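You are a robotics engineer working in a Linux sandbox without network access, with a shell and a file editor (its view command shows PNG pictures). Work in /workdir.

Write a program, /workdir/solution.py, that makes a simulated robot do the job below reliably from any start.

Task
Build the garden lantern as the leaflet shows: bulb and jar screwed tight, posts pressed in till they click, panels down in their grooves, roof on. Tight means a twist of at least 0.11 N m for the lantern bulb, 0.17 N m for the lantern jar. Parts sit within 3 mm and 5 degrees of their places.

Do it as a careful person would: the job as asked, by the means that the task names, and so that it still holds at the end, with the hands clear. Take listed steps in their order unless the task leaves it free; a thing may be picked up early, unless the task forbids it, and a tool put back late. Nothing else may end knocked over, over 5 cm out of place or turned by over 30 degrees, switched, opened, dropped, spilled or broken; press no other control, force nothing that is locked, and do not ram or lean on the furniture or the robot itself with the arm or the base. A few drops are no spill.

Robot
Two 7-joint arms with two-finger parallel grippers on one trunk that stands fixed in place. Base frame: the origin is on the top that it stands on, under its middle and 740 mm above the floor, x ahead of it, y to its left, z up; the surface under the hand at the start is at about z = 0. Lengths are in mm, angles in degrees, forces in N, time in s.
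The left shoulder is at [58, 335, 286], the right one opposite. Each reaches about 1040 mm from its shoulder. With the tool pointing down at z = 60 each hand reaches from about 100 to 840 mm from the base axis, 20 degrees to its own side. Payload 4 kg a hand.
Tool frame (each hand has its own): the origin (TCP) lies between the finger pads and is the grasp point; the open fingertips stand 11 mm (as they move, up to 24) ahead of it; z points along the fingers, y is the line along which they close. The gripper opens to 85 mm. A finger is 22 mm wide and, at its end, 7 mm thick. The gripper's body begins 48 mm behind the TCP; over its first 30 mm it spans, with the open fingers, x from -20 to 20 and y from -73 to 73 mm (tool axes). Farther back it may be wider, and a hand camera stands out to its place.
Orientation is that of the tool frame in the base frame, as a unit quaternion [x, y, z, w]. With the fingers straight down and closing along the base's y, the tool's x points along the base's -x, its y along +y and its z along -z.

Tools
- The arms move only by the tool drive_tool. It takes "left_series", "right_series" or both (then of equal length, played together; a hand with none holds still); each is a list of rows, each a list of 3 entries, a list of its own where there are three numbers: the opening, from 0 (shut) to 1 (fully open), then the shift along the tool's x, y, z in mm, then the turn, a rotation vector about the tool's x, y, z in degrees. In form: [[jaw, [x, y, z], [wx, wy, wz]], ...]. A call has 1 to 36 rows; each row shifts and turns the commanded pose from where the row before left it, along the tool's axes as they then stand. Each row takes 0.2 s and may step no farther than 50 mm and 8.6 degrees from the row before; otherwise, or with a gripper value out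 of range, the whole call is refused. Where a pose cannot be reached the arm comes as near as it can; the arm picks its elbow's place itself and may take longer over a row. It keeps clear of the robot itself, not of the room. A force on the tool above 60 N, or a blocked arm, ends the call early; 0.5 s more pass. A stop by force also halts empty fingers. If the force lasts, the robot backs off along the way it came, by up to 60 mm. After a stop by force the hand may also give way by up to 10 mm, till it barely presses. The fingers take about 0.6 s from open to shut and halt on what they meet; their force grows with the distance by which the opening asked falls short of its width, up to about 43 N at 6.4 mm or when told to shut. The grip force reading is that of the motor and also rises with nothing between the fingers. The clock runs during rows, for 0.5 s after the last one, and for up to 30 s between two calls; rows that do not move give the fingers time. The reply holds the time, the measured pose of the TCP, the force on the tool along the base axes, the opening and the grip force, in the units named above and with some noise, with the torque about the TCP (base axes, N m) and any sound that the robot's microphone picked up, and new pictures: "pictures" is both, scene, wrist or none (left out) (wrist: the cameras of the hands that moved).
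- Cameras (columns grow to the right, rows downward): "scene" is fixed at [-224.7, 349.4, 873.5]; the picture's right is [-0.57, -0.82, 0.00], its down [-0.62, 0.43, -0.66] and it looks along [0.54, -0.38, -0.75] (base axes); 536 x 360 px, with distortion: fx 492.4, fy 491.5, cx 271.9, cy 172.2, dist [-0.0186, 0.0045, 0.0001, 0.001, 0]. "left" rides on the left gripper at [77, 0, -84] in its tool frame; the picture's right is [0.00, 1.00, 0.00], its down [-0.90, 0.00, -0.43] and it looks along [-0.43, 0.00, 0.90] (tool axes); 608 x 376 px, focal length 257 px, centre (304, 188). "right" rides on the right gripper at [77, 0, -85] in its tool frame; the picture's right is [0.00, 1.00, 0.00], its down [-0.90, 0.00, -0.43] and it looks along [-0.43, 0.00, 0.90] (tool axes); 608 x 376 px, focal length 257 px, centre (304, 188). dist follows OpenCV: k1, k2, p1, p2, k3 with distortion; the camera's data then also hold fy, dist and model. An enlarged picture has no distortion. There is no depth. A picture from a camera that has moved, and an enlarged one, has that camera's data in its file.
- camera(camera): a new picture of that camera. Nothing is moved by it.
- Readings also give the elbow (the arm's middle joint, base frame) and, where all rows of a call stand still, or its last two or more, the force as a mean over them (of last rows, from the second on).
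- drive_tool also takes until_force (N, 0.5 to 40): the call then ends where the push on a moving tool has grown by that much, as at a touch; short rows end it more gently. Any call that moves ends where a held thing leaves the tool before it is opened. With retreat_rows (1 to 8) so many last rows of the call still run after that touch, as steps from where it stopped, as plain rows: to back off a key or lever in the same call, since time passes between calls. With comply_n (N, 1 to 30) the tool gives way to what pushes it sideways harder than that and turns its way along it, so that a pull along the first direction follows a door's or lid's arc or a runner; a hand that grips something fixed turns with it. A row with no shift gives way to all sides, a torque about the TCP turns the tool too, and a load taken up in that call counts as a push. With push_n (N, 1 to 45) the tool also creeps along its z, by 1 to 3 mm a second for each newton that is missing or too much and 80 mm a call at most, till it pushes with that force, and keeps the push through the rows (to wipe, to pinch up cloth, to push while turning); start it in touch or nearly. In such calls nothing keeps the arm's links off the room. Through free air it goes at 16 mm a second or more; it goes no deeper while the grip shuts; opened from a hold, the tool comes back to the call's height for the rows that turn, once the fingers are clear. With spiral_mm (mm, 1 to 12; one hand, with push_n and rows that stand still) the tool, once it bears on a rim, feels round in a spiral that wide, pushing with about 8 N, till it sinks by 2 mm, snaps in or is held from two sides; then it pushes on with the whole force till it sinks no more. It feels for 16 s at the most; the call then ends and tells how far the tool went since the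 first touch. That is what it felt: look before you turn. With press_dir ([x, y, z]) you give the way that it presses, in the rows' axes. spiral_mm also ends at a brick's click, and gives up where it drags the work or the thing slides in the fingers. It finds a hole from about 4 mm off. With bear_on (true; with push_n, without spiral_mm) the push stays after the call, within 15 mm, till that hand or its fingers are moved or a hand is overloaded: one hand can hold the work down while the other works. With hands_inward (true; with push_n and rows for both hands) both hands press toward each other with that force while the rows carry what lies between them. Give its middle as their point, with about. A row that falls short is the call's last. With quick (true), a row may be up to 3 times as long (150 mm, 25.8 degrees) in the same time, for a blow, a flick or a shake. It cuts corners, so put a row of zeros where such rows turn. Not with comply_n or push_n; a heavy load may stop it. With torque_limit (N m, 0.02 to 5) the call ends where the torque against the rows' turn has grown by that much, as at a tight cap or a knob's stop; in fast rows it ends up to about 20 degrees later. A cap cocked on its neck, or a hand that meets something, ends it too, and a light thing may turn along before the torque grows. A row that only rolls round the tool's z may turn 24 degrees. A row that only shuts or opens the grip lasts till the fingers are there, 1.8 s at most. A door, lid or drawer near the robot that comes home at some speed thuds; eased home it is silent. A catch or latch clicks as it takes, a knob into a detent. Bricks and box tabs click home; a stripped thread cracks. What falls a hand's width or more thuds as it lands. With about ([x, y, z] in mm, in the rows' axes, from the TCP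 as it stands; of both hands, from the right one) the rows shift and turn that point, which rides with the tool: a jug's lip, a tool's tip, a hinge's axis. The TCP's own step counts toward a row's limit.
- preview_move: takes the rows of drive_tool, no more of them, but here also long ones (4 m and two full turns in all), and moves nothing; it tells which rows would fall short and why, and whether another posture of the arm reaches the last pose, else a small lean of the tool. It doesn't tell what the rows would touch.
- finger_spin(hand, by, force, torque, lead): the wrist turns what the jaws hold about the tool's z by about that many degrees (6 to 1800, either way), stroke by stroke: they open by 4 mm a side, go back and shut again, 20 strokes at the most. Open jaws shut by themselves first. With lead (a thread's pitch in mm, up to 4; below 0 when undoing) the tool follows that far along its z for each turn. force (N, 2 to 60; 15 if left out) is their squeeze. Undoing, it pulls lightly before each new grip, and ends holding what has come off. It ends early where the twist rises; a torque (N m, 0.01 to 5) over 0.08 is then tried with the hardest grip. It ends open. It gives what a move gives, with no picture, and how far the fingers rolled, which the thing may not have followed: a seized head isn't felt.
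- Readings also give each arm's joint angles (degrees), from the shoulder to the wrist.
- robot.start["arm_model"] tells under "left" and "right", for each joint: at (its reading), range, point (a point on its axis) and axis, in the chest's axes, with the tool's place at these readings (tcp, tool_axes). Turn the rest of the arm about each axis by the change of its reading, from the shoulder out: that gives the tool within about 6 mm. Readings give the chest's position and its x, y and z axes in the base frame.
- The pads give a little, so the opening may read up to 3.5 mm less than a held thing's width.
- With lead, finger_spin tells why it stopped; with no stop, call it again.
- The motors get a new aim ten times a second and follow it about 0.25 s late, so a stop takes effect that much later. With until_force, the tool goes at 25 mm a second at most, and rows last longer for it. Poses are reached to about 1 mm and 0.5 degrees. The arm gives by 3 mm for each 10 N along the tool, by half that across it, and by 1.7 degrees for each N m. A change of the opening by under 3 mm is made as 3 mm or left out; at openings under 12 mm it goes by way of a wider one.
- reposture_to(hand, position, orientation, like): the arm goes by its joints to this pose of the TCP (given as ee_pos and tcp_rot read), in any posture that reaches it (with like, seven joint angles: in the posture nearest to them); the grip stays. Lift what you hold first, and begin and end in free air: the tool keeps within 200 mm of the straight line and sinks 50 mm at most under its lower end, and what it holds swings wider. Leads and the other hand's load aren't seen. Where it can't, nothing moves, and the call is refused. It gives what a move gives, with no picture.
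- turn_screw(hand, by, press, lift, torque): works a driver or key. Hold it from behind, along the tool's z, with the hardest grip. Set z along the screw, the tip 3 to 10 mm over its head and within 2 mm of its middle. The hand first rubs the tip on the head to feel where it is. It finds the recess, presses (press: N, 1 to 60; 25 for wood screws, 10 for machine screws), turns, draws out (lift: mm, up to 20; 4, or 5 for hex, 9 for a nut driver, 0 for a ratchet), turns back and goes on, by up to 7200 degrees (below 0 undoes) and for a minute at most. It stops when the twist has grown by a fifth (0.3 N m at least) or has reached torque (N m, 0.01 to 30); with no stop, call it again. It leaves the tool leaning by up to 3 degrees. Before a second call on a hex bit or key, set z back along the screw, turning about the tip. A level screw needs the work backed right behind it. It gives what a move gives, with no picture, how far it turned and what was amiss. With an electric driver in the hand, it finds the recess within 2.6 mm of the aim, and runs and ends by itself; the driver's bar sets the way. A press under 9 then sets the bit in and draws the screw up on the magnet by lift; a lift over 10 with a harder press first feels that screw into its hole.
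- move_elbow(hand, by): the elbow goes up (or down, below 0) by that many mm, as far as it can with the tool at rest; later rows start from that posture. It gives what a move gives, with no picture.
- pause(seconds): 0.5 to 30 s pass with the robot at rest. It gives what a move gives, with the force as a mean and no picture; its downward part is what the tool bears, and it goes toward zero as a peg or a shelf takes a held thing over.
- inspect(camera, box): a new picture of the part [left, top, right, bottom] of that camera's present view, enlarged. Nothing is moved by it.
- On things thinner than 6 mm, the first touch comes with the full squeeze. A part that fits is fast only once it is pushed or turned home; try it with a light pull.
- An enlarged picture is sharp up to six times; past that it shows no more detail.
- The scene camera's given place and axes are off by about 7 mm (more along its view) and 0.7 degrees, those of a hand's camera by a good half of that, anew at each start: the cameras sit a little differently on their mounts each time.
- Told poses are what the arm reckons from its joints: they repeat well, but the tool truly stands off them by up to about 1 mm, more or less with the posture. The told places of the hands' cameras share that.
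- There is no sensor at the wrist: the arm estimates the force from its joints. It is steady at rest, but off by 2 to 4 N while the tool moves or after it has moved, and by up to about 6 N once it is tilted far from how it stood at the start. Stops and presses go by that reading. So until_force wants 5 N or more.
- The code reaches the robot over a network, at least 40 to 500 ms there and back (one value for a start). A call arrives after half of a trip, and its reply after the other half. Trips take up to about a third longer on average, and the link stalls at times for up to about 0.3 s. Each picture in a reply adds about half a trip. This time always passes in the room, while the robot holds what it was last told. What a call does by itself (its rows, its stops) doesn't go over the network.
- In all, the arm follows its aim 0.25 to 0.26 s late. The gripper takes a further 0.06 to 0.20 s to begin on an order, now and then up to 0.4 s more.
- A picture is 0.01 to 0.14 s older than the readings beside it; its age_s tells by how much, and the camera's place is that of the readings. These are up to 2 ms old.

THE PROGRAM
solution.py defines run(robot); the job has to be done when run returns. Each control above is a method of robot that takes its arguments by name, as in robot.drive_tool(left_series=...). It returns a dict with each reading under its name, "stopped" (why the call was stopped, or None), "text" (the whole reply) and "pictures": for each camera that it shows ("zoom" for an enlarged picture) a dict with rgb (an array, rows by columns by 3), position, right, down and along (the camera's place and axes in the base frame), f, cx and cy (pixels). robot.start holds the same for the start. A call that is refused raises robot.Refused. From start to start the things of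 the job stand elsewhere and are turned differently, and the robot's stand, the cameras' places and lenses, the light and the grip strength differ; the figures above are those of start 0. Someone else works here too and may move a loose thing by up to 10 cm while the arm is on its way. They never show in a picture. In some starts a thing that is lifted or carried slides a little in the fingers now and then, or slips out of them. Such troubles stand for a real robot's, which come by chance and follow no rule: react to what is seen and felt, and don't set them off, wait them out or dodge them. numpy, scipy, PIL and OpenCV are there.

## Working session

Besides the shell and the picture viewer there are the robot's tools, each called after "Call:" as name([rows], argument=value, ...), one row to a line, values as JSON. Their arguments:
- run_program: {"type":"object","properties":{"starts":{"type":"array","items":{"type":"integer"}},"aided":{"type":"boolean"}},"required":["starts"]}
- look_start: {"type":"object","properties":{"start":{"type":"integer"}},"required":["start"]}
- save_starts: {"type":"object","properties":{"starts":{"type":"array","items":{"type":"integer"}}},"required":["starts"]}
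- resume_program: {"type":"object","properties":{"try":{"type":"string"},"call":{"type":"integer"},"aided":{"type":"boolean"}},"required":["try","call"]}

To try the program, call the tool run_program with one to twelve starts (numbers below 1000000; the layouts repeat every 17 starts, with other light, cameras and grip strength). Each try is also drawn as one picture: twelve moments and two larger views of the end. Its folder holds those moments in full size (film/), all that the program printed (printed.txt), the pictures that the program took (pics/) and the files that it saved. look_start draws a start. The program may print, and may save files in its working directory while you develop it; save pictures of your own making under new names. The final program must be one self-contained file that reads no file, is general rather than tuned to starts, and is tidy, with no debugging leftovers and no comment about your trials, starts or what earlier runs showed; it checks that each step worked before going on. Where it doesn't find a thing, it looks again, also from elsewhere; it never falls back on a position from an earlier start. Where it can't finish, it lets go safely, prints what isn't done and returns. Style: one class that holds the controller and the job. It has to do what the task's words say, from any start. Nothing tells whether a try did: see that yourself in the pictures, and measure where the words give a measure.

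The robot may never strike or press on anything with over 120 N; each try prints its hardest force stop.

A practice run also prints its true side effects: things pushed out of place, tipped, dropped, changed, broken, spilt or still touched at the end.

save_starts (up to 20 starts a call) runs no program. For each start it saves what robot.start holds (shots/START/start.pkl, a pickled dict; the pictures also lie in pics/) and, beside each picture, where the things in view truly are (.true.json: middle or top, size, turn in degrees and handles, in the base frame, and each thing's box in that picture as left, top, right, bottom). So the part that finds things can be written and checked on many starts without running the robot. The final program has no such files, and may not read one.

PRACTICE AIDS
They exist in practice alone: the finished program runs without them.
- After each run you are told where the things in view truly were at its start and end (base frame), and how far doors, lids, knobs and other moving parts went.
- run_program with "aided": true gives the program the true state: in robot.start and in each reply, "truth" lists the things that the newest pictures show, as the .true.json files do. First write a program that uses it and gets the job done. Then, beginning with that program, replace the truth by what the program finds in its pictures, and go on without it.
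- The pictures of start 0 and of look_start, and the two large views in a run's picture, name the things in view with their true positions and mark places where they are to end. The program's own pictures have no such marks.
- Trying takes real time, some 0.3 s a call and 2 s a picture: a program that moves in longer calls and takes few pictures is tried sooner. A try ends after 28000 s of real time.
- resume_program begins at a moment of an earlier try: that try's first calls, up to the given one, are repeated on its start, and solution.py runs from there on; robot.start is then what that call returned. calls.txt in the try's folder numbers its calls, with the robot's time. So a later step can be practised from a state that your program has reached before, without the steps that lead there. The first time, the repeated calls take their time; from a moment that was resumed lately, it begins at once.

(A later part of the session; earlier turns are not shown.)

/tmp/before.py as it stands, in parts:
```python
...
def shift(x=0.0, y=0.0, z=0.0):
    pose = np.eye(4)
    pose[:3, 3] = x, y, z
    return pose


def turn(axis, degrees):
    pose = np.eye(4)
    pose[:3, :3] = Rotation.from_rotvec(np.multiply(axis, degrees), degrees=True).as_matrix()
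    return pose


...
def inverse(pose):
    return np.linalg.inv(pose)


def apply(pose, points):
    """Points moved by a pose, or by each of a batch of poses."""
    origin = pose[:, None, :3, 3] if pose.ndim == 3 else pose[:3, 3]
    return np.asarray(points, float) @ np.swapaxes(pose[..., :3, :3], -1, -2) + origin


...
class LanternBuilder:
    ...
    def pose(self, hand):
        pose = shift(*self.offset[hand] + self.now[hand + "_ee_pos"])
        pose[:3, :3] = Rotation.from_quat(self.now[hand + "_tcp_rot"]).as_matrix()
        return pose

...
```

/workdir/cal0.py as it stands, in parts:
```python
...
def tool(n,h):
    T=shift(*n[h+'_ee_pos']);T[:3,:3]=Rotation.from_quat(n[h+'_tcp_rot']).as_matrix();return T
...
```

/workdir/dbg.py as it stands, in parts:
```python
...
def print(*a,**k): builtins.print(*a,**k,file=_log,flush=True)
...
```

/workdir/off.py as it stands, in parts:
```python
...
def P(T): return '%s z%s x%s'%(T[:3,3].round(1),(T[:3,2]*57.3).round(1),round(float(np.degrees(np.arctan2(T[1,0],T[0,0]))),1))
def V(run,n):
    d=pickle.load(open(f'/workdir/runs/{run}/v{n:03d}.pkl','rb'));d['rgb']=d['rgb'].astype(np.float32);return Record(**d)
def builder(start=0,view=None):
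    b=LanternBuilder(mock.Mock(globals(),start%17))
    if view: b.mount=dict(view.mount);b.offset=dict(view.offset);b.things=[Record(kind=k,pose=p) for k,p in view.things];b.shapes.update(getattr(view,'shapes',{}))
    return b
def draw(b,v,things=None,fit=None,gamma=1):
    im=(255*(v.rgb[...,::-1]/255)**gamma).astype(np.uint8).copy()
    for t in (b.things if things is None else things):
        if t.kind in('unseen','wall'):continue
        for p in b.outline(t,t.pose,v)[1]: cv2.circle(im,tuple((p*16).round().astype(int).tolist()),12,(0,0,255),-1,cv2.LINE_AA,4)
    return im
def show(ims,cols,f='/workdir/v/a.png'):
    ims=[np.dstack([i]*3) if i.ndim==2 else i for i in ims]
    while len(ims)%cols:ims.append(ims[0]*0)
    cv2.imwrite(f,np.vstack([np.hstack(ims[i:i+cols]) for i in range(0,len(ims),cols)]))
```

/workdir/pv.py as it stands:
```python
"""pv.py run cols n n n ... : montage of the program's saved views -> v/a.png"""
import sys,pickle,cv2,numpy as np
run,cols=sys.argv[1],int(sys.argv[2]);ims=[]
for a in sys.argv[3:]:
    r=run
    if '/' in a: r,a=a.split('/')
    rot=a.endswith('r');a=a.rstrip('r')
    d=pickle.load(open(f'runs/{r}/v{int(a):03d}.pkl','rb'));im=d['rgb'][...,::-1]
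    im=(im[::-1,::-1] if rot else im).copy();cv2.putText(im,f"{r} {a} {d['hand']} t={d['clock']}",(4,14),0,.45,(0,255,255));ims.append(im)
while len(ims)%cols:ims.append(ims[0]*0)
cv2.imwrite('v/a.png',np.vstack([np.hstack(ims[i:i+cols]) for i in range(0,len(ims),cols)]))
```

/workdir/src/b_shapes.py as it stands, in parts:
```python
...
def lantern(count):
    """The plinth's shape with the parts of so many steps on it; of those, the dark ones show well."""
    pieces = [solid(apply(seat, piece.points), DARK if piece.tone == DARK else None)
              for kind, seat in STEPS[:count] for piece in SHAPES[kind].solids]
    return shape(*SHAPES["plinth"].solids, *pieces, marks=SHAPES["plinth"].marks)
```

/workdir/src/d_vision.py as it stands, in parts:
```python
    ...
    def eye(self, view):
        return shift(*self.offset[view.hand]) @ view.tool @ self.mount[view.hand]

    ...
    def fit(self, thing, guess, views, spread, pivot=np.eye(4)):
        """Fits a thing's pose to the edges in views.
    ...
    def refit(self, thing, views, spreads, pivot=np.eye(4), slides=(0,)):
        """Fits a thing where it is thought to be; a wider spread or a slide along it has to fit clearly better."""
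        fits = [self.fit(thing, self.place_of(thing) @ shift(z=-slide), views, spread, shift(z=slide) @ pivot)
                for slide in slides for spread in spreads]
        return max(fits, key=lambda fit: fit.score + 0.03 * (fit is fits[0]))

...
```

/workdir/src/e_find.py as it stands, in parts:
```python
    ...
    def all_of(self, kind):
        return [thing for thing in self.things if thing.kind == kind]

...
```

View /workdir/v/a.png

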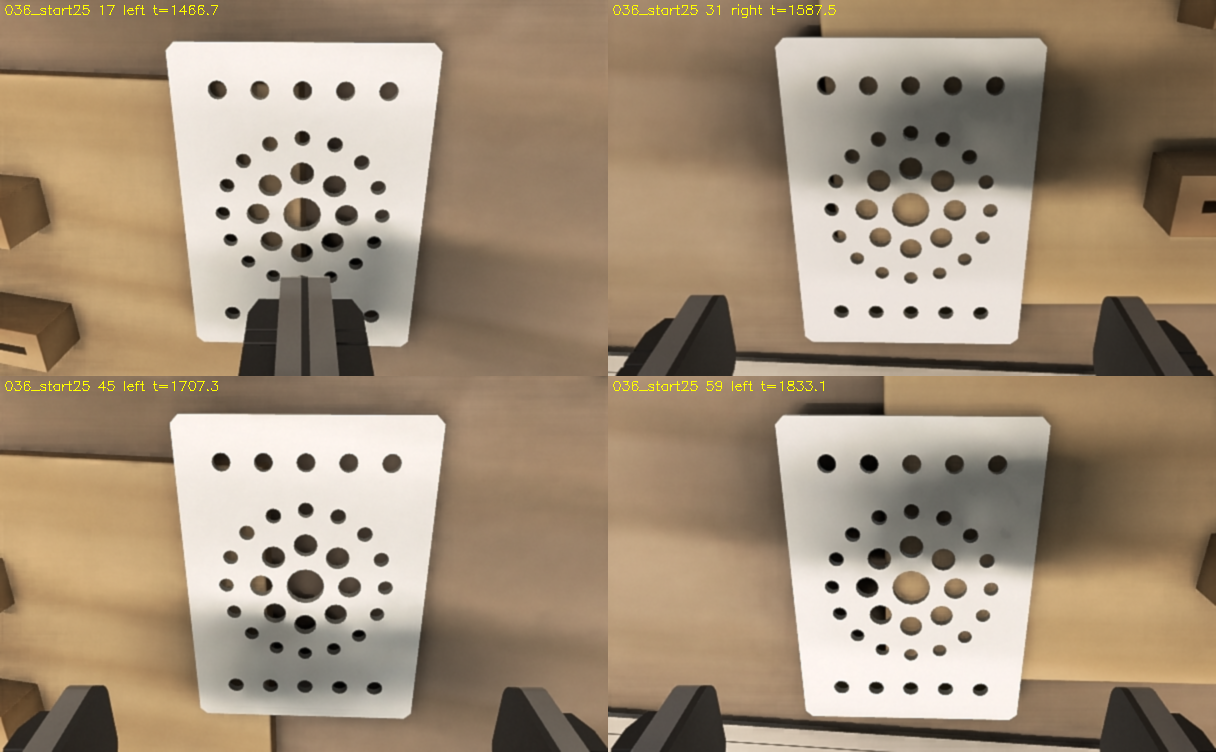

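Call:
run_program(starts=[108,105,106,102], aided=true)

```text
start 108: the program ran to its end; ended at 2769 s after 1173 calls; force stops 0; side effects: none; picture: runs/044_start108/film.png
truly, at the start (base frame, mm): lantern plinth middle [292.0, 51.0, 40.0], turned -46.0 degrees; pierced panel middle [248.0, 375.0, 65.0], turned -88.0 degrees; pierced panel middle [308.0, 378.0, 65.0], turned -88.0 degrees; pierced panel middle [368.0, 380.0, 65.0], turned -88.0 degrees; pierced panel middle [428.0, 383.0, 65.0], turned -88.0 degrees; lantern roof middle [357.0, -303.0, 44.0], turned 68.0 degrees; lantern bulb middle [284.0, 289.0, 25.0], turned -118.0 degrees; lantern jar middle [410.0, 258.0, 35.0], turned -161.0 degrees; grooved post middle [208.0, -113.0, 77.0], turned -86.0 degrees; grooved post middle [212.0, -167.0, 77.0], turned -86.0 degrees; grooved post middle [215.0, -221.0, 77.0], turned -86.0 degrees; grooved post middle [219.0, -275.0, 77.0], turned -86.0 degrees; panel board middle [340.0, 334.0, 16.0], turned -88.0 degrees; lantern leaflet middle [603.0, 28.0, 133.0], turned -91.0 degrees; post board middle [308.0, -188.0, 14.0], turned -86.0 degrees
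truly, at the end (base frame, mm): lantern plinth middle [292.0, 51.0, 40.0], turned -46.0 degrees; pierced panel middle [261.0, 85.0, 102.0], turned -136.0 degrees; pierced panel middle [259.0, 20.0, 102.0], turned 134.0 degrees; pierced panel middle [325.0, 82.0, 102.0], turned 134.0 degrees; lantern roof middle [291.0, 51.0, 186.0], turned 134.0 degrees; grooved post middle [356.0, 50.0, 95.0], turned -47.0 degrees; grooved post middle [228.0, 53.0, 95.0], turned -136.0 degrees; grooved post middle [293.0, 115.0, 95.0], turned 44.0 degrees; panel board middle [340.0, 334.0, 16.0], turned -88.0 degrees; post board middle [309.0, -188.0, 14.0], turned -86.0 degrees

start 105: the program ran to its end; ended at 1149 s after 569 calls; force stops 0; side effects: none; picture: runs/044_start105/film.png
truly, at the start (base frame, mm): lantern plinth middle [307.0, -39.0, 40.0], turned -93.0 degrees; pierced panel middle [258.0, 318.0, 65.0], turned -106.0 degrees; pierced panel middle [315.0, 301.0, 65.0], turned -106.0 degrees; pierced panel middle [373.0, 285.0, 65.0], turned -106.0 degrees; pierced panel middle [431.0, 269.0, 65.0], turned -106.0 degrees; lantern roof middle [352.0, -352.0, 45.0], turned -15.0 degrees; lantern bulb middle [301.0, 159.0, 25.0], turned -14.0 degrees; lantern jar middle [411.0, 139.0, 35.0], turned 43.0 degrees; grooved post middle [203.0, -214.0, 77.0], turned -84.0 degrees; grooved post middle [209.0, -267.0, 77.0], turned -84.0 degrees; grooved post middle [215.0, -321.0, 77.0], turned -84.0 degrees; grooved post middle [220.0, -375.0, 77.0], turned -84.0 degrees; panel board middle [332.0, 250.0, 16.0], turned -106.0 degrees; lantern leaflet middle [606.0, -58.0, 133.0], turned -91.0 degrees; post board middle [306.0, -284.0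, 14.0], turned -84.0 degrees
truly, at the end (base frame, mm): lantern plinth middle [307.0, -39.0, 40.0], turned -93.0 degrees; pierced panel middle [305.0, -84.0, 102.0], turned 177.0 degrees; pierced panel middle [310.0, 6.0, 102.0], turned 177.0 degrees; lantern roof middle [307.0, -39.0, 186.0], turned -3.0 degrees; lantern jar middle [307.0, -39.0, 97.0], turned -80.0 degrees; grooved post middle [355.0, 4.0, 95.0], turned -93.0 degrees; grooved post middle [350.0, -86.0, 95.0], turned -92.0 degrees; grooved post middle [260.0, -82.0, 95.0], turned -93.0 degrees; grooved post middle [265.0, 8.0, 95.0], turned -92.0 degrees; post board middle [306.0, -284.0, 14.0], turned -84.0 degrees; panel board middle [332.0, 250.0, 16.0], turned -106.0 degrees

start 106: the program ran to its end; ended at 1563 s after 767 calls; force stops 0; side effects: none; picture: runs/044_start106/film.png
truly, at the start (base frame, mm): lantern plinth middle [298.0, 92.0, 40.0], turned -120.0 degrees; pierced panel middle [228.0, 373.0, 65.0], turned -83.0 degrees; pierced panel middle [287.0, 381.0, 65.0], turned -83.0 degrees; pierced panel middle [347.0, 389.0, 65.0], turned -83.0 degrees; pierced panel middle [406.0, 397.0, 65.0], turned -83.0 degrees; lantern roof middle [375.0, -140.0, 45.0], turned 48.0 degrees; lantern bulb middle [474.0, 226.0, 15.0], turned -38.0 degrees; lantern jar middle [371.0, 276.0, 57.0], turned -83.0 degrees; grooved post middle [239.0, -126.0, 77.0], turned -94.0 degrees; grooved post middle [236.0, -180.0, 77.0], turned -94.0 degrees; grooved post middle [232.0, -234.0, 77.0], turned -94.0 degrees; grooved post middle [229.0, -288.0, 77.0], turned -94.0 degrees; panel board middle [323.0, 340.0, 16.0], turned -83.0 degrees; lantern leaflet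 middle [608.0, 51.0, 133.0], turned -88.0 degrees; post board middle [329.0, -213.0, 14.0], turned -94.0 degrees
truly, at the end (base frame, mm): lantern plinth middle [298.0, 92.0, 40.0], turned -120.0 degrees; pierced panel middle [259.0, 115.0, 102.0], turned -120.0 degrees; pierced panel middle [275.0, 54.0, 102.0], turned 150.0 degrees; pierced panel middle [336.0, 69.0, 102.0], turned -120.0 degrees; pierced panel middle [320.0, 131.0, 102.0], turned 150.0 degrees; lantern roof middle [298.0, 92.0, 186.0], turned 59.0 degrees; lantern jar middle [298.0, 92.0, 97.0], turned -23.0 degrees; grooved post middle [360.0, 108.0, 95.0], turned -31.0 degrees; grooved post middle [314.0, 31.0, 95.0], turned 61.0 degrees; grooved post middle [236.0, 76.0, 95.0], turned -121.0 degrees; grooved post middle [282.0, 154.0, 95.0], turned 150.0 degrees; panel board middle [321.0, 340.0, 16.0], turned -83.0 degrees; post board middle [329.0, -213.0, 14.0], turned -94.0 degrees

start 102: the program ran to its end; ended at 2083 s after 950 calls; force stops 0; side effects: none; picture: runs/044_start102/film.png
truly, at the start (base frame, mm): lantern plinth middle [330.0, -36.0, 40.0], turned 95.0 degrees; pierced panel middle [241.0, 244.0, 65.0], turned -95.0 degrees; pierced panel middle [301.0, 239.0, 65.0], turned -95.0 degrees; pierced panel middle [361.0, 234.0, 65.0], turned -95.0 degrees; pierced panel middle [420.0, 229.0, 65.0], turned -95.0 degrees; lantern roof middle [423.0, -386.0, 44.0], turned -106.0 degrees; lantern bulb middle [191.0, 93.0, 25.0], turned -166.0 degrees; lantern jar middle [336.0, 131.0, 35.0], turned 51.0 degrees; grooved post middle [218.0, -244.0, 77.0], turned -88.0 degrees; grooved post middle [220.0, -298.0, 77.0], turned -88.0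 degrees; grooved post middle [222.0, -352.0, 77.0], turned -88.0 degrees; grooved post middle [224.0, -406.0, 77.0], turned -88.0 degrees; lantern leaflet middle [601.0, -68.0, 133.0], turned -91.0 degrees; post board middle [316.0, -322.0, 14.0], turned -88.0 degrees; panel board middle [327.0, 192.0, 16.0], turned -95.0 degrees
truly, at the end (base frame, mm): lantern plinth middle [329.0, -36.0, 40.0], turned 95.0 degrees; pierced panel middle [257.0, 237.0, 65.0], turned -95.0 degrees; pierced panel middle [285.0, -39.0, 102.0], turned -85.0 degrees; pierced panel middle [326.0, 9.0, 102.0], turned -175.0 degrees; pierced panel middle [333.0, -81.0, 102.0], turned -175.0 degrees; lantern roof middle [423.0, -386.0, 44.0], turned -106.0 degrees; lantern jar middle [329.0, -36.0, 97.0], turned -73.0 degrees; grooved post middle [378.0, -77.0, 95.0], turned -85.0 degrees; grooved post middle [288.0, -85.0, 95.0], turned -85.0 degrees; grooved post middle [281.0, 5.0, 95.0], turned -85.0 degrees; grooved post middle [371.0, 13.0, 95.0], turned 95.0 degrees; post board middle [316.0, -321.0, 14.0], turned -88.0 degrees
```

```bash
cd /workdir && grep "^cal\|^plinth\|^At [0-9]\|TRUE\|^held\|^lowered\|^seat\|DONE\|pressed" runs/044_start108/log.txt | cut -c1-150 | head -75
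```

```text
cal scores right [0.9, 0.88, 0.92, 0.92]
calib right [ 2.47  2.95  4.97 -0.09  0.01  0.36] 0.191
pressed it -0.2 [-0.6 -1.3  5.4] clicks 0 114.3
cal scores right [0.9, 0.88, 0.92, 0.92]
calib right [ 2.37  2.92  4.97 -0.1   0.03  0.37] 0.181
cal scores left [0.94, 0.93, 0.93, 0.94]
calib left [-2.32 -3.91 -0.04 -0.22  0.03 -0.08] 0.359
pressed it 0.2 [0.8 0.  4.9] clicks 0 171.4
cal scores left [0.94, 0.92, 0.93, 0.94]
calib left [-2.35 -3.95 -0.06 -0.24  0.03 -0.07] 0.364
plinth [291.6  51.5  -0.4] z[ 0.1  0.  57.3] x43.7 [292.7  51.2  -0.1] z[-0.1  0.1 57.3] x43.7
At 215 s: the left hand finds no way to where it should go.
At 323 s: the left hand finds no way to where it should go.
held bulb change [ 0.1 -0.  -0.3] [ 0.  0. -0.] [0.27, 0] v 49
At 449 s: the bulb is not seen clearly in the right hand.
held bulb change [ -3.3   0.4 -11.1] [ 0.  -4.   0.3] [0.34, 0] v 51
held bulb change [-6.9 -0.2  9.9] [ 0.1 -4.2 -0. ] [0.53, 0] v 54
   TRUE off [ 0.5 -0.6 22. ] tilt 2 plinth off [array([-0.5, -0.6])]
lowered [-0.8 -0.1  6.3] 501.5
pressed it -0.5 [-0.6  0.3  7.9] clicks 0 623.0
DONE bulb 625.4
held jar change [ 1.2 -0.1  1.1] [-0.   3.3 -0.1] [0.65, 0] v 64
held jar change [-1.4 -0.2  3.9] [-0.1 -0.6 -0. ] [0.67, 0] v 67
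   TRUE off [ 2.9  0.4 11.5] tilt 2 plinth off [array([ 3.9, -0.6])]
lowered [ 0.3 -0.3 13.5] 713.6
lowered [ 0.7 -0.5  5.8] 721.7
pressed it 0.6 [-0.8 -0.8  5.2] clicks 0 823.4
DONE jar 825.7
held post change [ 3.7 -0.1 -1.9] [ 0.  -0.1  0.2] [0.78, 0] v 78
   TRUE off [ 2.4 -2.8 25.5] tilt 0 plinth off [array([-0.1, -0.2])]
lowered [ 0.2  0.7 14.3] 886.1
lowered [ 1.8 -0.2 14. ] 905.5
At 908 s: the post does not go in.
held post change [ 0.2 -0.1  1.2] [0.  1.7 0.3] [0.79, 0] v 83
   TRUE off [ 1.3 -3.  24.5] tilt 0 plinth off [array([-0.1, -0.4])]
lowered [-0.2 -0.1 15.1] 933.4
lowered [-0.1  0.3 14.4] 952.4
At 955 s: the post does not go in.
held post change [ 0.3 -0.1  0.8] [0.  1.5 0.2] [0.82, 0] v 95
   TRUE off [ 2.3 -3.  24.5] tilt 0 plinth off [array([-0.2, -0.4])]
lowered [ 0.3  0.5 15.3] 1053.1
lowered [ 1.2  0.3 14.8] 1072.2
At 1075 s: the post does not go in.
held post change [ 0.2 -0.1  0.9] [0.  2.4 0.2] [0.82, 0] v 100
   TRUE off [ 1.2 -1.9 24.5] tilt 0 plinth off [array([-0.2, -0.3])]
lowered [ 0.2 -0.1 15.6] 1100.0
lowered [-0.2 -1.3 14.8] 1119.1
At 1122 s: the post does not go in.
held post change [ 0.1 -0.   1. ] [0.  2.3 0.1] [0.84, 0] v 112
   TRUE off [ 2.8 -2.9 23.5] tilt 0 plinth off [array([ 0.3, -0.3])]
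lowered [ 0.4  0.1 16.1] 1219.8
lowered [ 0.3 -0.5 15.3] 1238.9
At 1241 s: the post does not go in.
held post change [ 0.6 -0.   0.8] [0.1 1.7 0. ] [0.83, 0] v 117
   TRUE off [ 2.2 -2.6 23.5] tilt 0 plinth off [array([2. , 0.1])]
lowered [ 0.4  0.7 16.1] 1266.6
lowered [ 3.4  0.1 -0.8] 1274.8
seat post [-0.   2.6  0.4] z[ 0.1 -0.2 57.3] x5.4 0.78
At 1307 s: the post stood askew.
held post change [ 3.  -0.1  1.4] [-0.1 -0.1  0.3] [0.76, 0] v 135
   TRUE off [ 2.1 -2.  21.5] tilt 0 plinth off [array([-0.3, -0.3])]
lowered [-0.3  0.3 19.6] 1406.4
lowered [-3.6  5.   2.3] 1420.8
seat post [-0.2  4.6 -0.8] z[ 0.5  0.1 57.3] x8.5 0.71
At 1453 s: the post stood askew.
held post change [ 2.9 -0.1  1.2] [-0.   0.1  0.2] [0.77, 0] v 146
   TRUE off [ 0.3 -2.8 20.5] tilt 0 plinth off [array([-0.1, -0.2])]
lowered [-0.8  0.1 19.7] 1477.1
lowered [0.1 3.5 2.8] 1484.4
seat post [-0.6  4.2 -1.2] z[ 0.4  0.1 57.3] x5.0 0.69
At 1517 s: the post stood askew.
held post change [ 3.1 -0.1 -4.3] [-0.   0.1  0.2] [0.72, 0] v 164
   TRUE off [ 2.3  2.1 28.5] tilt 0 plinth off [array([-0.2, -0.2])]
lowered [ 0.1 -0.2 12.1] 1616.5
lowered [-5.5 -1.5 -3. ] 1629.9
```

```bash
cd /workdir && for s in 102 105 106; do echo == $s; grep "^At [0-9]" runs/044_start$s/log.txt | cut -c1-100 | head -16; done; grep -n "measure panel\|^   panel" runs/044_start102/log.txt | cut -c1-130 | head -40
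```

```text
== 102
At 842 s: the panel is not where it was.
At 1184 s: the panel is not where it was.
At 1270 s: the panel is not where it was.
At 1354 s: the panel is not where it was.
At 1446 s: the left hand finds no way to where it should go.
At 1528 s: the left hand finds no way to where it should go.
At 1617 s: the right hand finds no way to where it should go.
At 1672 s: no panel is seen.
At 1755 s: the left hand finds no way to where it should go.
At 1848 s: the panel is not where it was.
At 1919 s: no panel is seen.
At 1993 s: the left hand finds no way to where it should go.
At 2074 s: the right hand finds no way to where it should go.
== 105
== 106
At 1033 s: the panel is not where it was.
At 1138 s: the panel is not where it was.
At 1237 s: the panel is not where it was.
At 1320 s: the panel is not where it was.
24:   panel [239.8 244.2  66.3] z[ 0.1  0.  57.3] x85.3 (1, 0.87)
25:   panel [299.7 240.1  65.5] z[ 0.3  0.1 57.3] x85.3 (1, 0.87)
26:   panel [359.5 235.   65.8] z[ 0.1 -0.4 57.3] x85.5 (1, 0.84)
27:   panel [419.3 230.5  65.6] z[ 0.1 -0.4 57.3] x85.6 (1, 0.86)
128:measure panel [246.3 243.8  68.3] z[ 1.4 -0.7 57.3] x85.1 0.37 moved [6.9 1.5] v 90
138:   panel [316.2 233.   65.2] z[ 0.3  0.8 57.3] x84.4 (1, 0.63)
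139:   panel [376.9 227.   65.5] z[ 2.1 -0.4 57.3] x85.0 (1, 0.86)
140:   panel [437.  221.9  65.2] z[ 1.7 -0.5 57.3] x85.2 (1, 0.87)
142:   panel [255.1 222.   62.1] z[ -5.3 -57.    1.1] x12.2 (0.6, 0.62)
144:measure panel [377.4 226.5  64.6] z[ 2.6 -0.2 57.2] x85.1 0.89 moved [1.1 0.5] v 103
145:measure panel [377.2 226.2  64.6] z[ 2.4 -0.2 57.2] x85.0 0.97 moved [0.3 0.2] v 105
157:measure panel [317.1 231.7  65.2] z[ 2.9 -0.2 57.2] x85.1 0.88 moved [1.6 2.9] v 114
158:measure panel [317.6 231.   65.2] z[ 2.8 -0.2 57.2] x85.1 0.97 moved [0.8 0.1] v 116
170:measure panel [436.  221.4  65.7] z[ 2.3 -0.3 57.3] x85.0 0.9 moved [1.3 0.6] v 125
171:measure panel [436.5 221.3  65.7] z[ 2.2 -0.3 57.3] x85.0 0.98 moved [0.5 0.1] v 127
183:measure panel [255.7 222.6  76.7] z[ -5.2 -57.1   0.2] x-0.6 0.64 moved [14.7  1. ] v 136
194:   panel [262.  238.2  52.2] z[ -4.9 -52.7 -22.1] x-102.7 (0.31, 0.68)
196:measure panel [264.4 228.7  73.3] z[ -3.3 -55.8 -12.8] x-120.1 0.6 moved [23.2 10.4] v 149
207:   panel [260.9 253.8  53.3] z[ -5.  -57.1   0.6] x81.4 (0.59, 0.6)
209:measure panel [258.1 253.   75.3] z[ -5.  -57.1   0.3] x0.1 0.63 moved [22.2  3.4] v 162
220:   panel [381.7 612.7  64.2] z[-0.5 -0.5 57.3] x3.2 (0.8, 0.16)
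232:   panel [604.4 612.9  64.7] z[-0.3 -0.1 57.3] x-4.8 (0.8, 0.14)
244:   panel [432.  614.9  64.8] z[ 0.7 -0.  57.3] x2.5 (0.77, 0.14)
266:   panel [477.3 612.2  63.9] z[ 1.3  1.2 57.3] x-3.6 (0.76, 0.14)
278:   panel [261.7 244.4  53.9] z[ -5.2 -57.1  -1. ] x-165.8 (0.69, 0.66)
280:measure panel [258.1 252.3  76.1] z[ -5.1 -57.1   0.3] x0.1 0.61 moved [23.9  6.3] v 232
301:   panel [510.3 613.9  63.2] z[-0.3 -1.  57.3] x4.7 (0.77, 0.17)
313:   panel [342.3 614.2  65.2] z[ 0.2  1.1 57.3] x-7.2 (0.8, 0.15)
```

```bash
cd /workdir && grep "^locate plinth" runs/044_start108/log.txt | cut -c14-80 | head -24; grep -h "^calib" runs/03[5]_*/log.txt runs/044*/log.txt runs/02[78]*/log.txt| awk 'NR%2==0{printf "%s ",$NF}'; echo; sed -n '10,36p' runs/044_start108/log.txt | cut -c1-140 | grep -v "  post\|  panel"; sed -n '128,143p' runs/044_start102/log.txt | cut -c1-120; cat off.py
```

```text
 [292.   50.9  -0. ] z[ 0.   0.1 57.3] x43.7 0.91 v 19
 [292.7  52.1  -1.1] z[-0.1 -0.  57.3] x43.6 0.9 v 32
 [288.7  50.9  -1. ] z[ 0.   0.  57.3] x43.7 0.92 v 45
 [292.7  51.2   0.1] z[ 0.   0.  57.3] x43.6 0.9 v 53
 [292.5  51.6  -0.1] z[ 0.  -0.  57.3] x43.7 0.79 v 56
 [293.   51.3  -0.1] z[-0.  -0.  57.3] x43.7 0.9 v 58
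 [292.7  51.2  -0.1] z[ 0.  -0.  57.3] x43.6 0.91 v 60
 [288.1  51.3  -0.2] z[ 0.1 -0.  57.3] x43.7 0.89 v 66
 [288.1  51.6  -0. ] z[ 0.  -0.  57.3] x43.7 0.6 v 69
 [288.   51.5   0. ] z[ 0.1 -0.  57.3] x43.7 0.55 v 71
 [288.1  51.4  -0.2] z[ 0.1 -0.  57.3] x43.7 0.95 v 73
 [288.1  51.4  -0.2] z[ 0.1 -0.  57.3] x43.7 0.95 v 77
 [292.1  51.2   0.2] z[ 0.   0.  57.3] x43.6 0.54 v 80
 [288.1  51.4  -0.1] z[ 0.1 -0.  57.3] x43.7 0.93 v 82
 [292.1  51.4  -0.1] z[-0.   0.  57.3] x43.6 0.54 v 85
 [288.6  50.2  -1.4] z[-0.1  0.1 57.3] x43.8 0.94 v 94
 [292.2  51.4   0. ] z[ 0.   0.  57.3] x43.6 0.53 v 97
 [288.5  51.5  -0.2] z[ 0.1 -0.  57.3] x43.7 0.94 v 99
 [292.2  51.3  -0.1] z[-0.  -0.  57.3] x43.6 0.53 v 102
 [288.5  50.   -1.2] z[-0.1  0.1 57.3] x43.8 0.93 v 111
 [291.7  51.3  -0.2] z[ 0.   0.  57.3] x43.6 0.52 v 114
 [288.4  51.3  -0.1] z[ 0.1 -0.  57.3] x43.7 0.94 v 116
 [290.   50.9  -0.2] z[ 0.   0.  57.3] x45.3 0.47 v 119
 [290.5  53.2  -0.1] z[ 0.1  0.  57.3] x43.6 0.57 v 121
0.222 0.115 0.159 0.144 0.158 0.154 0.16 0.213 0.23 0.12 0.145 0.183 0.161 0.131 0.169 0.142 0.116 0.242 0.129 0.118 0.143 0.119 0.181 0.364 0.148 0.129 0.141 0.186 0.135 0.144 0.198 0.145 0.109 0.114 0.167 0.202 0.13 0.22 0.301 0.169 0.135 0.15 0.22 0.133 0.164 0.173 0.216 0.136 0.123 0.1 0.148 0.14 0.203 0.123 0.187 0.11 
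cal scores left [0.94, 0.92, 0.93, 0.94]
calib left [-2.35 -3.95 -0.06 -0.24  0.03 -0.07] 0.364
plinth [291.6  51.5  -0.4] z[ 0.1  0.  57.3] x43.7 [292.7  51.2  -0.1] z[-0.1  0.1 57.3] x43.7
   plinth [292.2  51.3  -0. ] z[ 0.   0.  57.3] x43.7 (0.7, 0.53)
   leaflet [603.8  28.    4.1] z[ 0.3 -0.2 57.3] x-0.8 (0.8, 0.84)
   roof [ 357.5 -303.5   43.1] z[ 0.7 -5.6 57. ] x67.9 (0.55, 0.76)
   board [341.6 334.4  -1.5] z[-0.1 -0.  57.3] x2.4 (0.67, 0.8)
   board [ 309.  -188.5   -0.5] z[ 0.   0.1 57.3] x3.7 (0.64, 0.77)
   racks [341.6 334.4  -1.5] z[-0.1 -0.  57.3] x2.4 
   stands [ 309.  -188.5   -0.5] z[ 0.   0.1 57.3] x3.7 
   bulb [285.9 288.9  23.9] z[ 51.3 -25.4   1.5] x151.6 (0.65, 0.72)
   jar [410.9 257.6  33.8] z[ 16.1 -55.   -1.1] x-73.3 (0.47, 0.67)
locate plinth [292.   50.9  -0. ] z[ 0.   0.1 57.3] x43.7 0.91 v 19
measure bulb [284.4 289.2  22.8] z[ 51.  -24.1   9.9] x153.9 0.51 moved [1.9 8.5] v 20
At 215 s: the left hand finds no way to where it should go.
At  ['add_part', 'fetch', 'pick', 'travel_to_best', 'travel_to_best']
find plinth [('[293.1  51.2  -1.5] z[-0.1  0.  57.3] x43.7', (0.78, 0.86), 0)]
   plinth [293.1  51.2  -1.5] z[-0.1  0.  57.3] x43.7 (0.78, 0.86)
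   leaflet [603.7  28.1   4.4] z[ 0.2 -0.2 57.3] x-0.9 (0.68, 0.84)
measure panel [246.3 243.8  68.3] z[ 1.4 -0.7 57.3] x85.1 0.37 moved [6.9 1.5] v 90
At 842 s: the panel is not where it was.
At  ['add_part', 'fetch', 'pick', 'measure']
find plinth [('[328.9 -35.1  -1. ] z[ 0.1 -0.1 57.3] x4.9', (0.59, 0.84), 6)]
   plinth [328.9 -35.1  -1. ] z[ 0.1 -0.1 57.3] x4.9 (0.59, 0.84)
   leaflet [601.2 -66.3   4. ] z[ 0.2 -0.  57.3] x-0.9 (0.76, 0.91)
   roof [ 423.1 -384.8   43.2] z[ 4.9 -3.7 57. ] x73.8 (0.53, 0.84)
   board [341.1 185.5  -0.6] z[-0.  -0.1 57.3] x174.9 (0.8, 0.82)
   board [ 315.4 -320.6   -1.3] z[ 0.   0.1 57.3] x2.0 (0.66, 0.85)
   racks [341.1 185.5  -0.6] z[-0.  -0.1 57.3] x-5.1 
   panel [316.2 233.   65.2] z[ 0.3  0.8 57.3] x84.4 (1, 0.63)
   panel [376.9 227.   65.5] z[ 2.1 -0.4 57.3] x85.0 (1, 0.86)
   panel [437.  221.9  65.2] z[ 1.7 -0.5 57.3] x85.2 (1, 0.87)
   stands [ 315.4 -320.6   -1.3] z[ 0.   0.1 57.3] x2.0 
   panel [255.1 222.   62.1] z[ -5.3 -57.    1.1] x12.2 (0.6, 0.62)
locate plinth [329.5 -34.5  -0.7] z[ 0.  -0.1 57.3] x4.9 0.88 v 102
"""Offline helpers: a builder on a mock robot with a run's saved views."""
import pickle,glob,time,numpy as np,cv2,mock
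src=''.join(open(f).read() for f in sorted(glob.glob('/workdir/src/[a-y]_*.py')))
open('/tmp/lib.py','w').write(src); exec(compile(src,'/tmp/lib.py','exec'))
np.set_printoptions(suppress=True,precision=2,linewidth=170)
def P(T): return '%s z%s x%s'%(T[:3,3].round(1),(T[:3,2]*57.3).round(1),round(float(np.degrees(np.arctan2(T[1,0],T[0,0]))),1))
def V(run,n):
    d=pickle.load(open(f'/workdir/runs/{run}/v{n:03d}.pkl','rb'));d['rgb']=d['rgb'].astype(np.float32);return Record(**d)
def builder(start=0,view=None):
    b=LanternBuilder(mock.Mock(globals(),start%17))
    if view: b.mount=dict(view.mount);b.offset=dict(view.offset);b.things=[Record(kind=k,pose=p) for k,p in view.things];b.shapes.update(getattr(view,'shapes',{}))
    return b
def draw(b,v,things=None,fit=None,gamma=1):
    im=(255*(v.rgb[...,::-1]/255)**gamma).astype(np.uint8).copy()
    for t in (b.things if things is None else things):
        if t.kind in('unseen','wall'):continue
        for p in b.outline(t,t.pose,v)[1]: cv2.circle(im,tuple((p*16).round().astype(int).tolist()),12,(0,0,255),-1,cv2.LINE_AA,4)
    return im
def show(ims,cols,f='/workdir/v/a.png'):
    ims=[np.dstack([i]*3) if i.ndim==2 else i for i in ims]
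    while len(ims)%cols:ims.append(ims[0]*0)
    cv2.imwrite(f,np.vstack([np.hstack(ims[i:i+cols]) for i in range(0,len(ims),cols)]))
```

```bash
cd /workdir && python pv.py 044_start108 2 78 79 80 81
```

```text
(no output)
```

View /workdir/v/a.png

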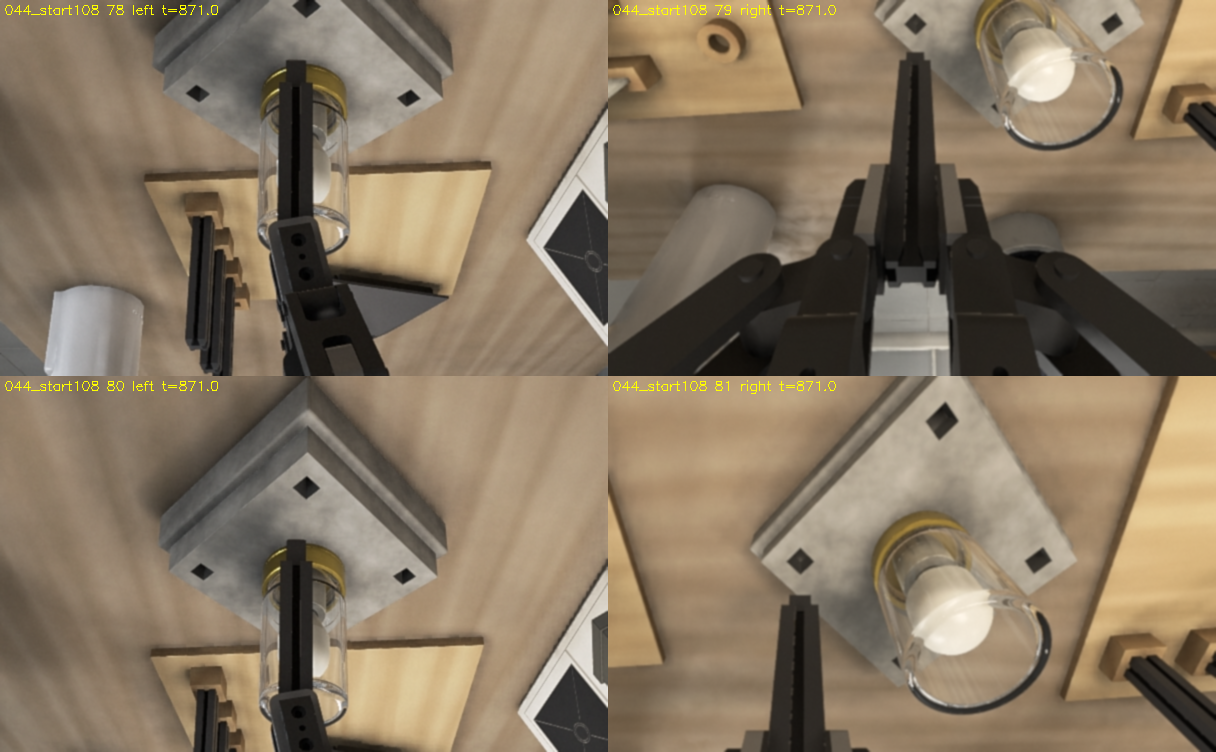

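```bash
cd /workdir && cat > t16.py <<'E'
from off import *
run='044_start108'
v=V(run,66);b=builder(108,v);b.shapes['plinth']=lantern(0)
pl=b.all_of('plinth')[0];b.plinth=pl;pl.pose=shift(292,51.2)@turn(Z,43.7)
for n in list(range(1,20))+[45,66,82,94]:
    v=V(run,n)
    f=b.refit(pl,[v],[[p,p,.3,.1,.1,p] for p in (3,10)])
    e=b.eye(v); loc=apply(inverse(e),apply(pl.pose,Z*46))
    print(n,v.hand,P(f.pose),round(f.score,2),'tool',P(v.tool),'in cam',loc.round(),'f',round(v.f))
E
python t16.py; sed -n '60,90p' runs/044_start108/calls.txt | tr '\n' ';'
```

```text
1 left [293.   51.5  -0.2] z[ 0.   0.  57.3] x43.8 0.98 tool [500.4  89.9 379.7] z[ -8.   -0.1 -56.7] x-179.9 in cam [ -35. -264.  365.] f 403
2 left [293.6  51.1   0. ] z[-0.   0.  57.3] x43.8 0.95 tool [340.1  60.2 379.8] z[ -8.1  -0.  -56.7] x180.0 in cam [  -7. -110.  414.] f 403
3 left [293.9  51.1   0.2] z[-0.  -0.  57.3] x43.9 0.93 tool [259.9 130.3 379.3] z[-17.8  -0.3 -54.5] x-179.9 in cam [-76.  24. 445.] f 403
4 left [292.5  52.6  -0.3] z[ 0.   0.  57.3] x43.7 0.95 tool [330.  339.9 380.3] z[ -8.1   0.  -56.7] x-180.0 in cam [-287. -101.  417.] f 403
5 left [293.2  52.1  -0. ] z[ 0.  -0.  57.3] x43.7 0.98 tool [500.3 349.9 379.2] z[ -8.1  -0.1 -56.7] x-180.0 in cam [-296. -264.  365.] f 403
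6 right [293.   50.9  -0. ] z[-0.  -0.  57.3] x43.7 0.96 tool [500.  -89.8 378.9] z[ -8.1  -0.2 -56.7] x180.0 in cam [ 138. -270.  360.] f 403
7 right [292.4  50.8  -0. ] z[-0.   0.  57.3] x43.6 0.92 tool [339.5 -60.1 379.3] z[ -8.   -0.1 -56.7] x180.0 in cam [ 109. -117.  409.] f 403
8 right [292.4  50.4  -0.1] z[-0.   0.  57.3] x43.7 0.93 tool [ 259.6 -129.8  379.1] z[-17.7  -0.2 -54.5] x179.9 in cam [180.  16. 439.] f 403
9 right [292.   51.2   0. ] z[ 0.   0.  57.3] x43.7 0.0 tool [ 329.8 -339.7  380.3] z[ -8.1  -0.1 -56.7] x-180.0 in cam [ 389. -109.  412.] f 403
10 right [292.   51.2   0. ] z[ 0.   0.  57.3] x43.7 0.0 tool [ 500.  -350.1  379.8] z[ -8.1  -0.1 -56.7] x-179.9 in cam [ 398. -271.  361.] f 403
11 right [292.1  51.5  -0. ] z[ 0.   0.  57.3] x43.7 0.9 tool [258.8  40.5 237.9] z[ 16.4   6.1 -54.6] x-159.9 in cam [ -4. -77. 268.] f 489
12 right [292.3  51.2   0.2] z[-0.   0.  57.3] x43.7 0.88 tool [316.2  -2.  232.9] z[ -3.4   9.5 -56.4] x110.1 in cam [ -8. -77. 270.] f 474
13 right [292.   51.2   0. ] z[ 0.   0.  57.3] x43.7 0.0 tool [272.   45.5 239.5] z[ -0.3   0.1 -57.3] x20.2 in cam [ -1. -73. 271.] f 467
14 right [292.1  51.2   0. ] z[ 0.   0.  57.3] x43.7 0.92 tool [334.8 -14.7 225.3] z[-14.4  25.2 -49.4] x-59.9 in cam [  2. -75. 271.] f 527
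15 left [291.8  51.6  -0.2] z[ 0.  -0.  57.3] x43.6 0.94 tool [258.1  68.2 236.2] z[ 16.7  -5.9 -54.5] x160.0 in cam [ -3. -68. 274.] f 485
16 left [293.   52.1   0. ] z[-0.  -0.  57.3] x43.7 0.92 tool [315.9 108.6 232.2] z[ -3.5  -9.3 -56.4] x-109.9 in cam [  4. -74. 273.] f 467
17 left [292.   51.2   0. ] z[ 0.   0.  57.3] x43.7 0.0 tool [272.3  45.  239.5] z[ -0.   -0.1 -57.3] x20.1 in cam [  3. -67. 275.] f 465
18 left [292.1  51.4   0.1] z[-0.   0.  57.3] x43.7 0.93 tool [335.1 121.8 225.8] z[-14.3 -24.8 -49.7] x60.0 in cam [  1. -66. 280.] f 520
19 right [292.   50.9  -0. ] z[ 0.   0.1 57.3] x43.7 0.91 tool [ 290.4 -163.3  339. ] z[  0.3  40.3 -40.7] x-90.2 in cam [  -3. -174.  406.] f 827
45 left [288.7  51.8  -0.2] z[ 0.1 -0.1 57.3] x43.7 0.92 tool [293.4 266.2 340.1] z[ -0.1 -40.7 -40.3] x90.0 in cam [   2. -172.  409.] f 820
66 left [288.1  51.3  -0.2] z[ 0.1 -0.  57.3] x43.7 0.73 tool [293.9 265.  341.2] z[  0.1 -40.7 -40.3] x90.4 in cam [   1. -173.  408.] f 742
82 left [288.1  51.4  -0.1] z[ 0.1 -0.  57.3] x43.7 0.69 tool [293.9 265.  341.2] z[  0.1 -40.7 -40.3] x90.4 in cam [   1. -173.  408.] f 650
94 left [288.4  51.4  -0.1] z[ 0.  -0.  57.3] x43.7 0.67 tool [292.7 265.9 339.8] z[ -0.3 -40.6 -40.5] x90.0 in cam [   4. -171.  410.] f 647
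60 142.6 s reposture_to;61 146.1 s reposture_to;62 149.4 s reposture_to;63 151.0 s drive_tool;64 151.4 s inspect;65 154.8 s drive_tool;66 155.2 s inspect;67 158.5 s drive_tool;68 160.6 s drive_tool;69 167.9 s drive_tool;70 171.4 s drive_tool;71 173.7 s drive_tool;72 184.3 s pause;73 187.8 s drive_tool;74 189.7 s drive_tool;75 190.1 s inspect;76 193.6 s reposture_to;77 196.5 s reposture_to;78 199.5 s reposture_to;79 200.9 s drive_tool;80 201.4 s inspect;81 205.5 s reposture_to;82 209.2 s reposture_to;83 210.7 s drive_tool;84 211.0 s inspect;85 215.1 s drive_tool;86 216.8 s drive_tool;87 218.3 s drive_tool;88 220.2 s drive_tool;89 224.2 s drive_tool;90 224.5 s inspect;
```

```bash
cd /workdir && grep -n "measure panel\|^   panel\|^   racks\|^   board\|^pick\|^At [0-9]" runs/044_start106/log.txt | cut -c1-125 | tail -42; cat > t17.py <<'E'
from off import *
import re,sys
from multiprocessing import Pool
def job(run):
    L=open(f'runs/{run}/log.txt').read().split('\n');out=[]
    for a,c in zip(L,L[1:]):
        if a.startswith('held') and c.startswith('locate'):
            n=int(c.split()[-1]);vs=[V(run,n),V(run,n+1)];b=builder(0,vs[0]);pl=b.all_of('plinth')[0]
            vs.sort(key=lambda v:-np.linalg.norm(v.tool[:2,3]-pl.pose[:2,3]))
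            f0=b.refit(pl,vs[:1],[[p,p,.3,.1,.1,p] for p in (3,10)]);pl.pose=f0.pose
            f1=b.fit(pl,f0.pose,vs[1:],[2.5,2.5,.2,.1,.1,.4])
            out.append('%s %s/%.2f/%d'%(a.split()[1][:2],(f1.pose-f0.pose)[:2,3].round(1),f1.score,sum(len(e.points) for e in f1.seen)))
    return run[4:]+': '+'; '.join(out[:13]).replace('[ ','[').replace('  ',' ')
with Pool(4) as p:
    for r in p.map(job,sys.argv[1:]): print(r)
E
OMP_NUM_THREADS=1 python t17.py 044_start108 044_start105 044_start106 044_start102 035_start58 035_start59 035_start61 035_start63
```

```text
76:pick right cost 96 short -0.0 width 16.0 [  4.8   9.7  -4.  137.9  -3.1  44.4 -10.3] 531.4
90:pick right cost 96 short 0.5 width 16.0 [ 23.9  11.1   5.1 135.8  -9.6  44.6 160.2] 605.6
104:pick right cost 0 short 0.2 width 16.0 [ 26.8   8.  -14.3 138.2   2.9  33.7  42.7] 670.2
118:pick right cost 0 short 0.6 width 16.0 [ 23.2  14.  -29.4 131.7  11.7  36.2 -64.5] 743.5
130:measure panel [228.1 373.3  66. ] z[-0.1  0.2 57.3] x97.1 0.95 moved [1.5 0.7] v 88
131:measure panel [227.8 375.1  65.6] z[-0.2  0.1 57.3] x97.2 0.9 moved [1.8 0.2] v 90
132:pick left cost 288 short -0.1 width 2.8 [-74.3  30.8 -22.1 138.9 -21.   40.7 -25.4] 817.9
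143:measure panel [287.5 380.8  66. ] z[ 0.   0.2 57.3] x97.2 0.96 moved [1.5 0.4] v 99
144:measure panel [287.5 381.6  66.1] z[-0.2  0.1 57.3] x97.1 0.91 moved [0.9 0.3] v 101
145:pick left cost 96 short -0.8 width 2.8 [-42.   18.  -17.5 139.2 -12.9  27.9 -60. ] 896.2
157:measure panel [346.7 388.8  65.7] z[-0.   0.2 57.3] x97.1 0.95 moved [1.5 1. ] v 110
158:measure panel [346.8 389.8  65.7] z[-0.1  0.2 57.3] x97.1 0.93 moved [1.  0.1] v 112
159:pick left cost 0 short -0.4 width 2.8 [ -38.9   23.6  -33.7  130.8   24.3   31.3 -111.1] 969.6
171:measure panel [406.5 396.7  65.7] z[-0.1 -0.3 57.3] x97.1 0.95 moved [1.5 0.3] v 121
172:measure panel [404.9 396.1  65.7] z[-0.6 -0.4 57.3] x94.6 0.34 moved [1.7 2.6] v 123
173:At 1033 s: the panel is not where it was.
179:   board [323.8 340.8  -1.3] z[-0.   0.1 57.3] x7.3 (0.88, 0.74)
180:   board [ 328.  -213.2   -0.9] z[-0.  -0.  57.3] x176.3 (0.68, 0.79)
181:   racks [323.8 340.8  -1.3] z[-0.   0.1 57.3] x7.3 
183:   panel [ 560.3 -615.6   64. ] z[-57.3   0.3   0.5] x88.8 (0.95, 0.57)
185:measure panel [ 560.6 -628.6   44.9] z[-57.3   0.2   0.1] x89.7 0.64 moved [23.2 13.5] v 135
186:At 1138 s: the panel is not where it was.
192:   board [323.8 340.6  -1.5] z[-0.1  0.2 57.3] x7.2 (0.87, 0.75)
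193:   board [ 327.9 -213.1   -0.6] z[-0.  -0.1 57.3] x176.4 (0.69, 0.81)
194:   racks [323.8 340.6  -1.5] z[-0.1  0.2 57.3] x7.2 
195:   panel [228.2 372.6  62.7] z[-0.3 -0.4 57.3] x96.9 (1, 0.58)
198:measure panel [223.3 375.2  62.3] z[-0.9 -0.2 57.3] x97.5 0.52 moved [5.6 0.8] v 148
199:At 1237 s: the panel is not where it was.
205:   board [323.7 340.7  -0.8] z[-0.   0.1 57.3] x7.3 (0.88, 0.78)
206:   board [ 327.9 -213.1   -0.9] z[-0.  -0.  57.3] x176.3 (0.7, 0.81)
207:   racks [323.7 340.7  -0.8] z[-0.   0.1 57.3] x7.3 
208:   panel [352.  388.6  62.4] z[ 1.  -0.7 57.3] x96.9 (1, 0.6)
211:measure panel [346.9 388.6  62.3] z[ 0.3 -1.  57.3] x96.9 0.51 moved [5.1 0.8] v 161
212:At 1320 s: the panel is not where it was.
218:   board [324.1 340.6  -1.2] z[-0.1  0.1 57.3] x7.2 (0.89, 0.72)
219:   board [ 328.1 -213.1   -0.9] z[-0.  -0.  57.3] x176.3 (0.67, 0.81)
220:   racks [324.1 340.6  -1.2] z[-0.1  0.1 57.3] x7.2 
222:   panel [405.7 395.   66.2] z[ 0.6  0.8 57.3] x96.0 (0.8, 0.82)
224:measure panel [406.  396.5  65.6] z[ 0.2  0.2 57.3] x97.1 0.95 moved [1.6 1.3] v 174
225:measure panel [406.5 396.1  65.6] z[-0.   0.2 57.3] x97.1 0.98 moved [0.6 0.2] v 176
226:pick left cost 0 short -0.2 width 2.8 [-42.3  32.1 -42.5 120.1  33.1  40.2  61. ] 1409.7
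239:pick right cost 0 short -0.1 width 27.5 [ -2.8  38.1 -48.7 117.6  42.3  43.7  95.3] 1512.1
start108: bu [-0.7 0.8]/0.94/152; ja [4.3 -0.4]/0.88/133; po [3.9 -0.3]/0.90/134; po [3.9 -0.1]/0.92/132; po [3.7 -0.1]/0.90/133; po [3.6 -0.2]/0.90/134; po [3.3 0.1]/0.91/126; po [3.6 -0.3]/0.89/120; po [3.7 -0.2]/0.89/139; po [3.5 -0.4]/0.90/136; po [3.7 -0.2]/0.88/139; po [3.8 -0.2]/0.87/124; po [3.7 -0.1]/0.88/120
start105: bu [0.3 0. ]/0.89/171; ja [0.1 0.1]/0.91/161; po [-0.2 0.7]/0.92/81; po [-0.  0.2]/0.94/107; po [-0.  0.3]/0.96/105; po [-0.  0.5]/0.91/116; pa [-0.7 -0.5]/0.88/95; pa [-1. -0.8]/0.92/109; pa [-0.9 -0.5]/0.90/88; pa [-0.6 -0.4]/0.86/74; ro [0. 0.]/0.00/0
start106: bu [-0.1 -0.4]/0.93/148; ja [0.4 0. ]/0.94/138; po [-0.6 -0.3]/0.94/132; po [-0. -0.9]/0.89/84; po [0.1 -0.8]/0.88/144; po [0.2 -0.3]/0.95/114; pa [0.2 -1.1]/0.80/67; pa [0.5 -0.4]/0.85/96; pa [0.3 0.4]/0.89/76; pa [-0.9 -0.1]/0.75/75; ro [0. 0.]/0.00/0
start102: bu [0.5 0.2]/0.90/174; ja [0.4 0.2]/0.91/169; po [0.6 0.2]/0.95/76; po [0.3 0.2]/0.92/65; po [0.5 0.4]/0.89/106; po [0.3 0.3]/0.91/118; pa [-0.5 -0.3]/0.87/130; pa [0.1 0.5]/0.82/100; pa [-0.2 0.4]/0.82/98
start58: bu [-0.5 -1.1]/0.89/150; ja [-0.1 -1.4]/0.89/136; po [-0.2 -1.6]/0.93/133; po [-0.1 -1.3]/0.80/115; po [-0.2 -1.2]/0.86/149; po [0. -1.1]/0.82/133; pa [-0.4 -1. ]/0.87/123; pa [-0.5 -1.1]/0.87/113; pa [-0.7 -1. ]/0.86/118; pa [-0.6 -0.8]/0.77/90; ro [0. 0.]/0.00/0
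start59: bu [0.2 0.2]/0.92/150; ja [-0.7 -0.1]/0.89/135; po [-0.8 0.6]/0.94/133; po [-1.  0.7]/0.86/115; po [-1.1 0.3]/0.89/105; po [-0.7 0.2]/0.90/113; pa [-2.1 -2. ]/0.81/108; pa [-2.7 -1.5]/0.82/104; pa [-2.8 -1.5]/0.82/103; pa [-2.3 -1.6]/0.88/82; pa [-2.4 -1.7]/0.88/73; pa [-2.6 -1.8]/0.89/74; pa [-1.9 -2. ]/0.86/74
start61: bu [-0.4 -0.1]/0.85/179; ja [-0.3 -0.3]/0.92/138; po [-0.1 -0.2]/0.93/88; po [-0.3 -0.5]/0.92/111; po [-0.6 -0.2]/0.95/109; po [-0.3 -0.4]/0.91/119; pa [-0.2 -2.2]/0.86/95; pa [0.3 -1. ]/0.89/113; pa [0.1 -0.8]/0.86/81; pa [-0.2 -0.8]/0.89/76; ro [0. 0.]/0.00/0
start63: bu [-0.1 -0.1]/0.88/152; ja [0.9 1. ]/0.93/135; po [0.4 0.9]/0.92/112; po [0.7 0.4]/0.85/69; po [0.9 0.5]/0.89/146; po [0.7 1.2]/0.86/116; pa [-0.2 -0.6]/0.82/105; pa [-0.6 -0.5]/0.85/102; pa [-0.7 -1.2]/0.86/116; pa [-0.5 -1.1]/0.77/90; ro [0. 0.]/0.00/0
```

```bash
cd /workdir && cat > t18.py <<'E'
from off import *
ims=[]
for run,n,k in (('044_start108',49,'bulb'),('044_start108',50,'bulb'),('044_start106',123,'panel'),('044_start106',128,'racks')):
    v=V(run,n);b=builder(0,v);ims.append(draw(b,v,b.all_of(k)+b.all_of('panel')*(k=='racks')))
show(ims,2)
E
python t18.py
```

```text
(no output)
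```

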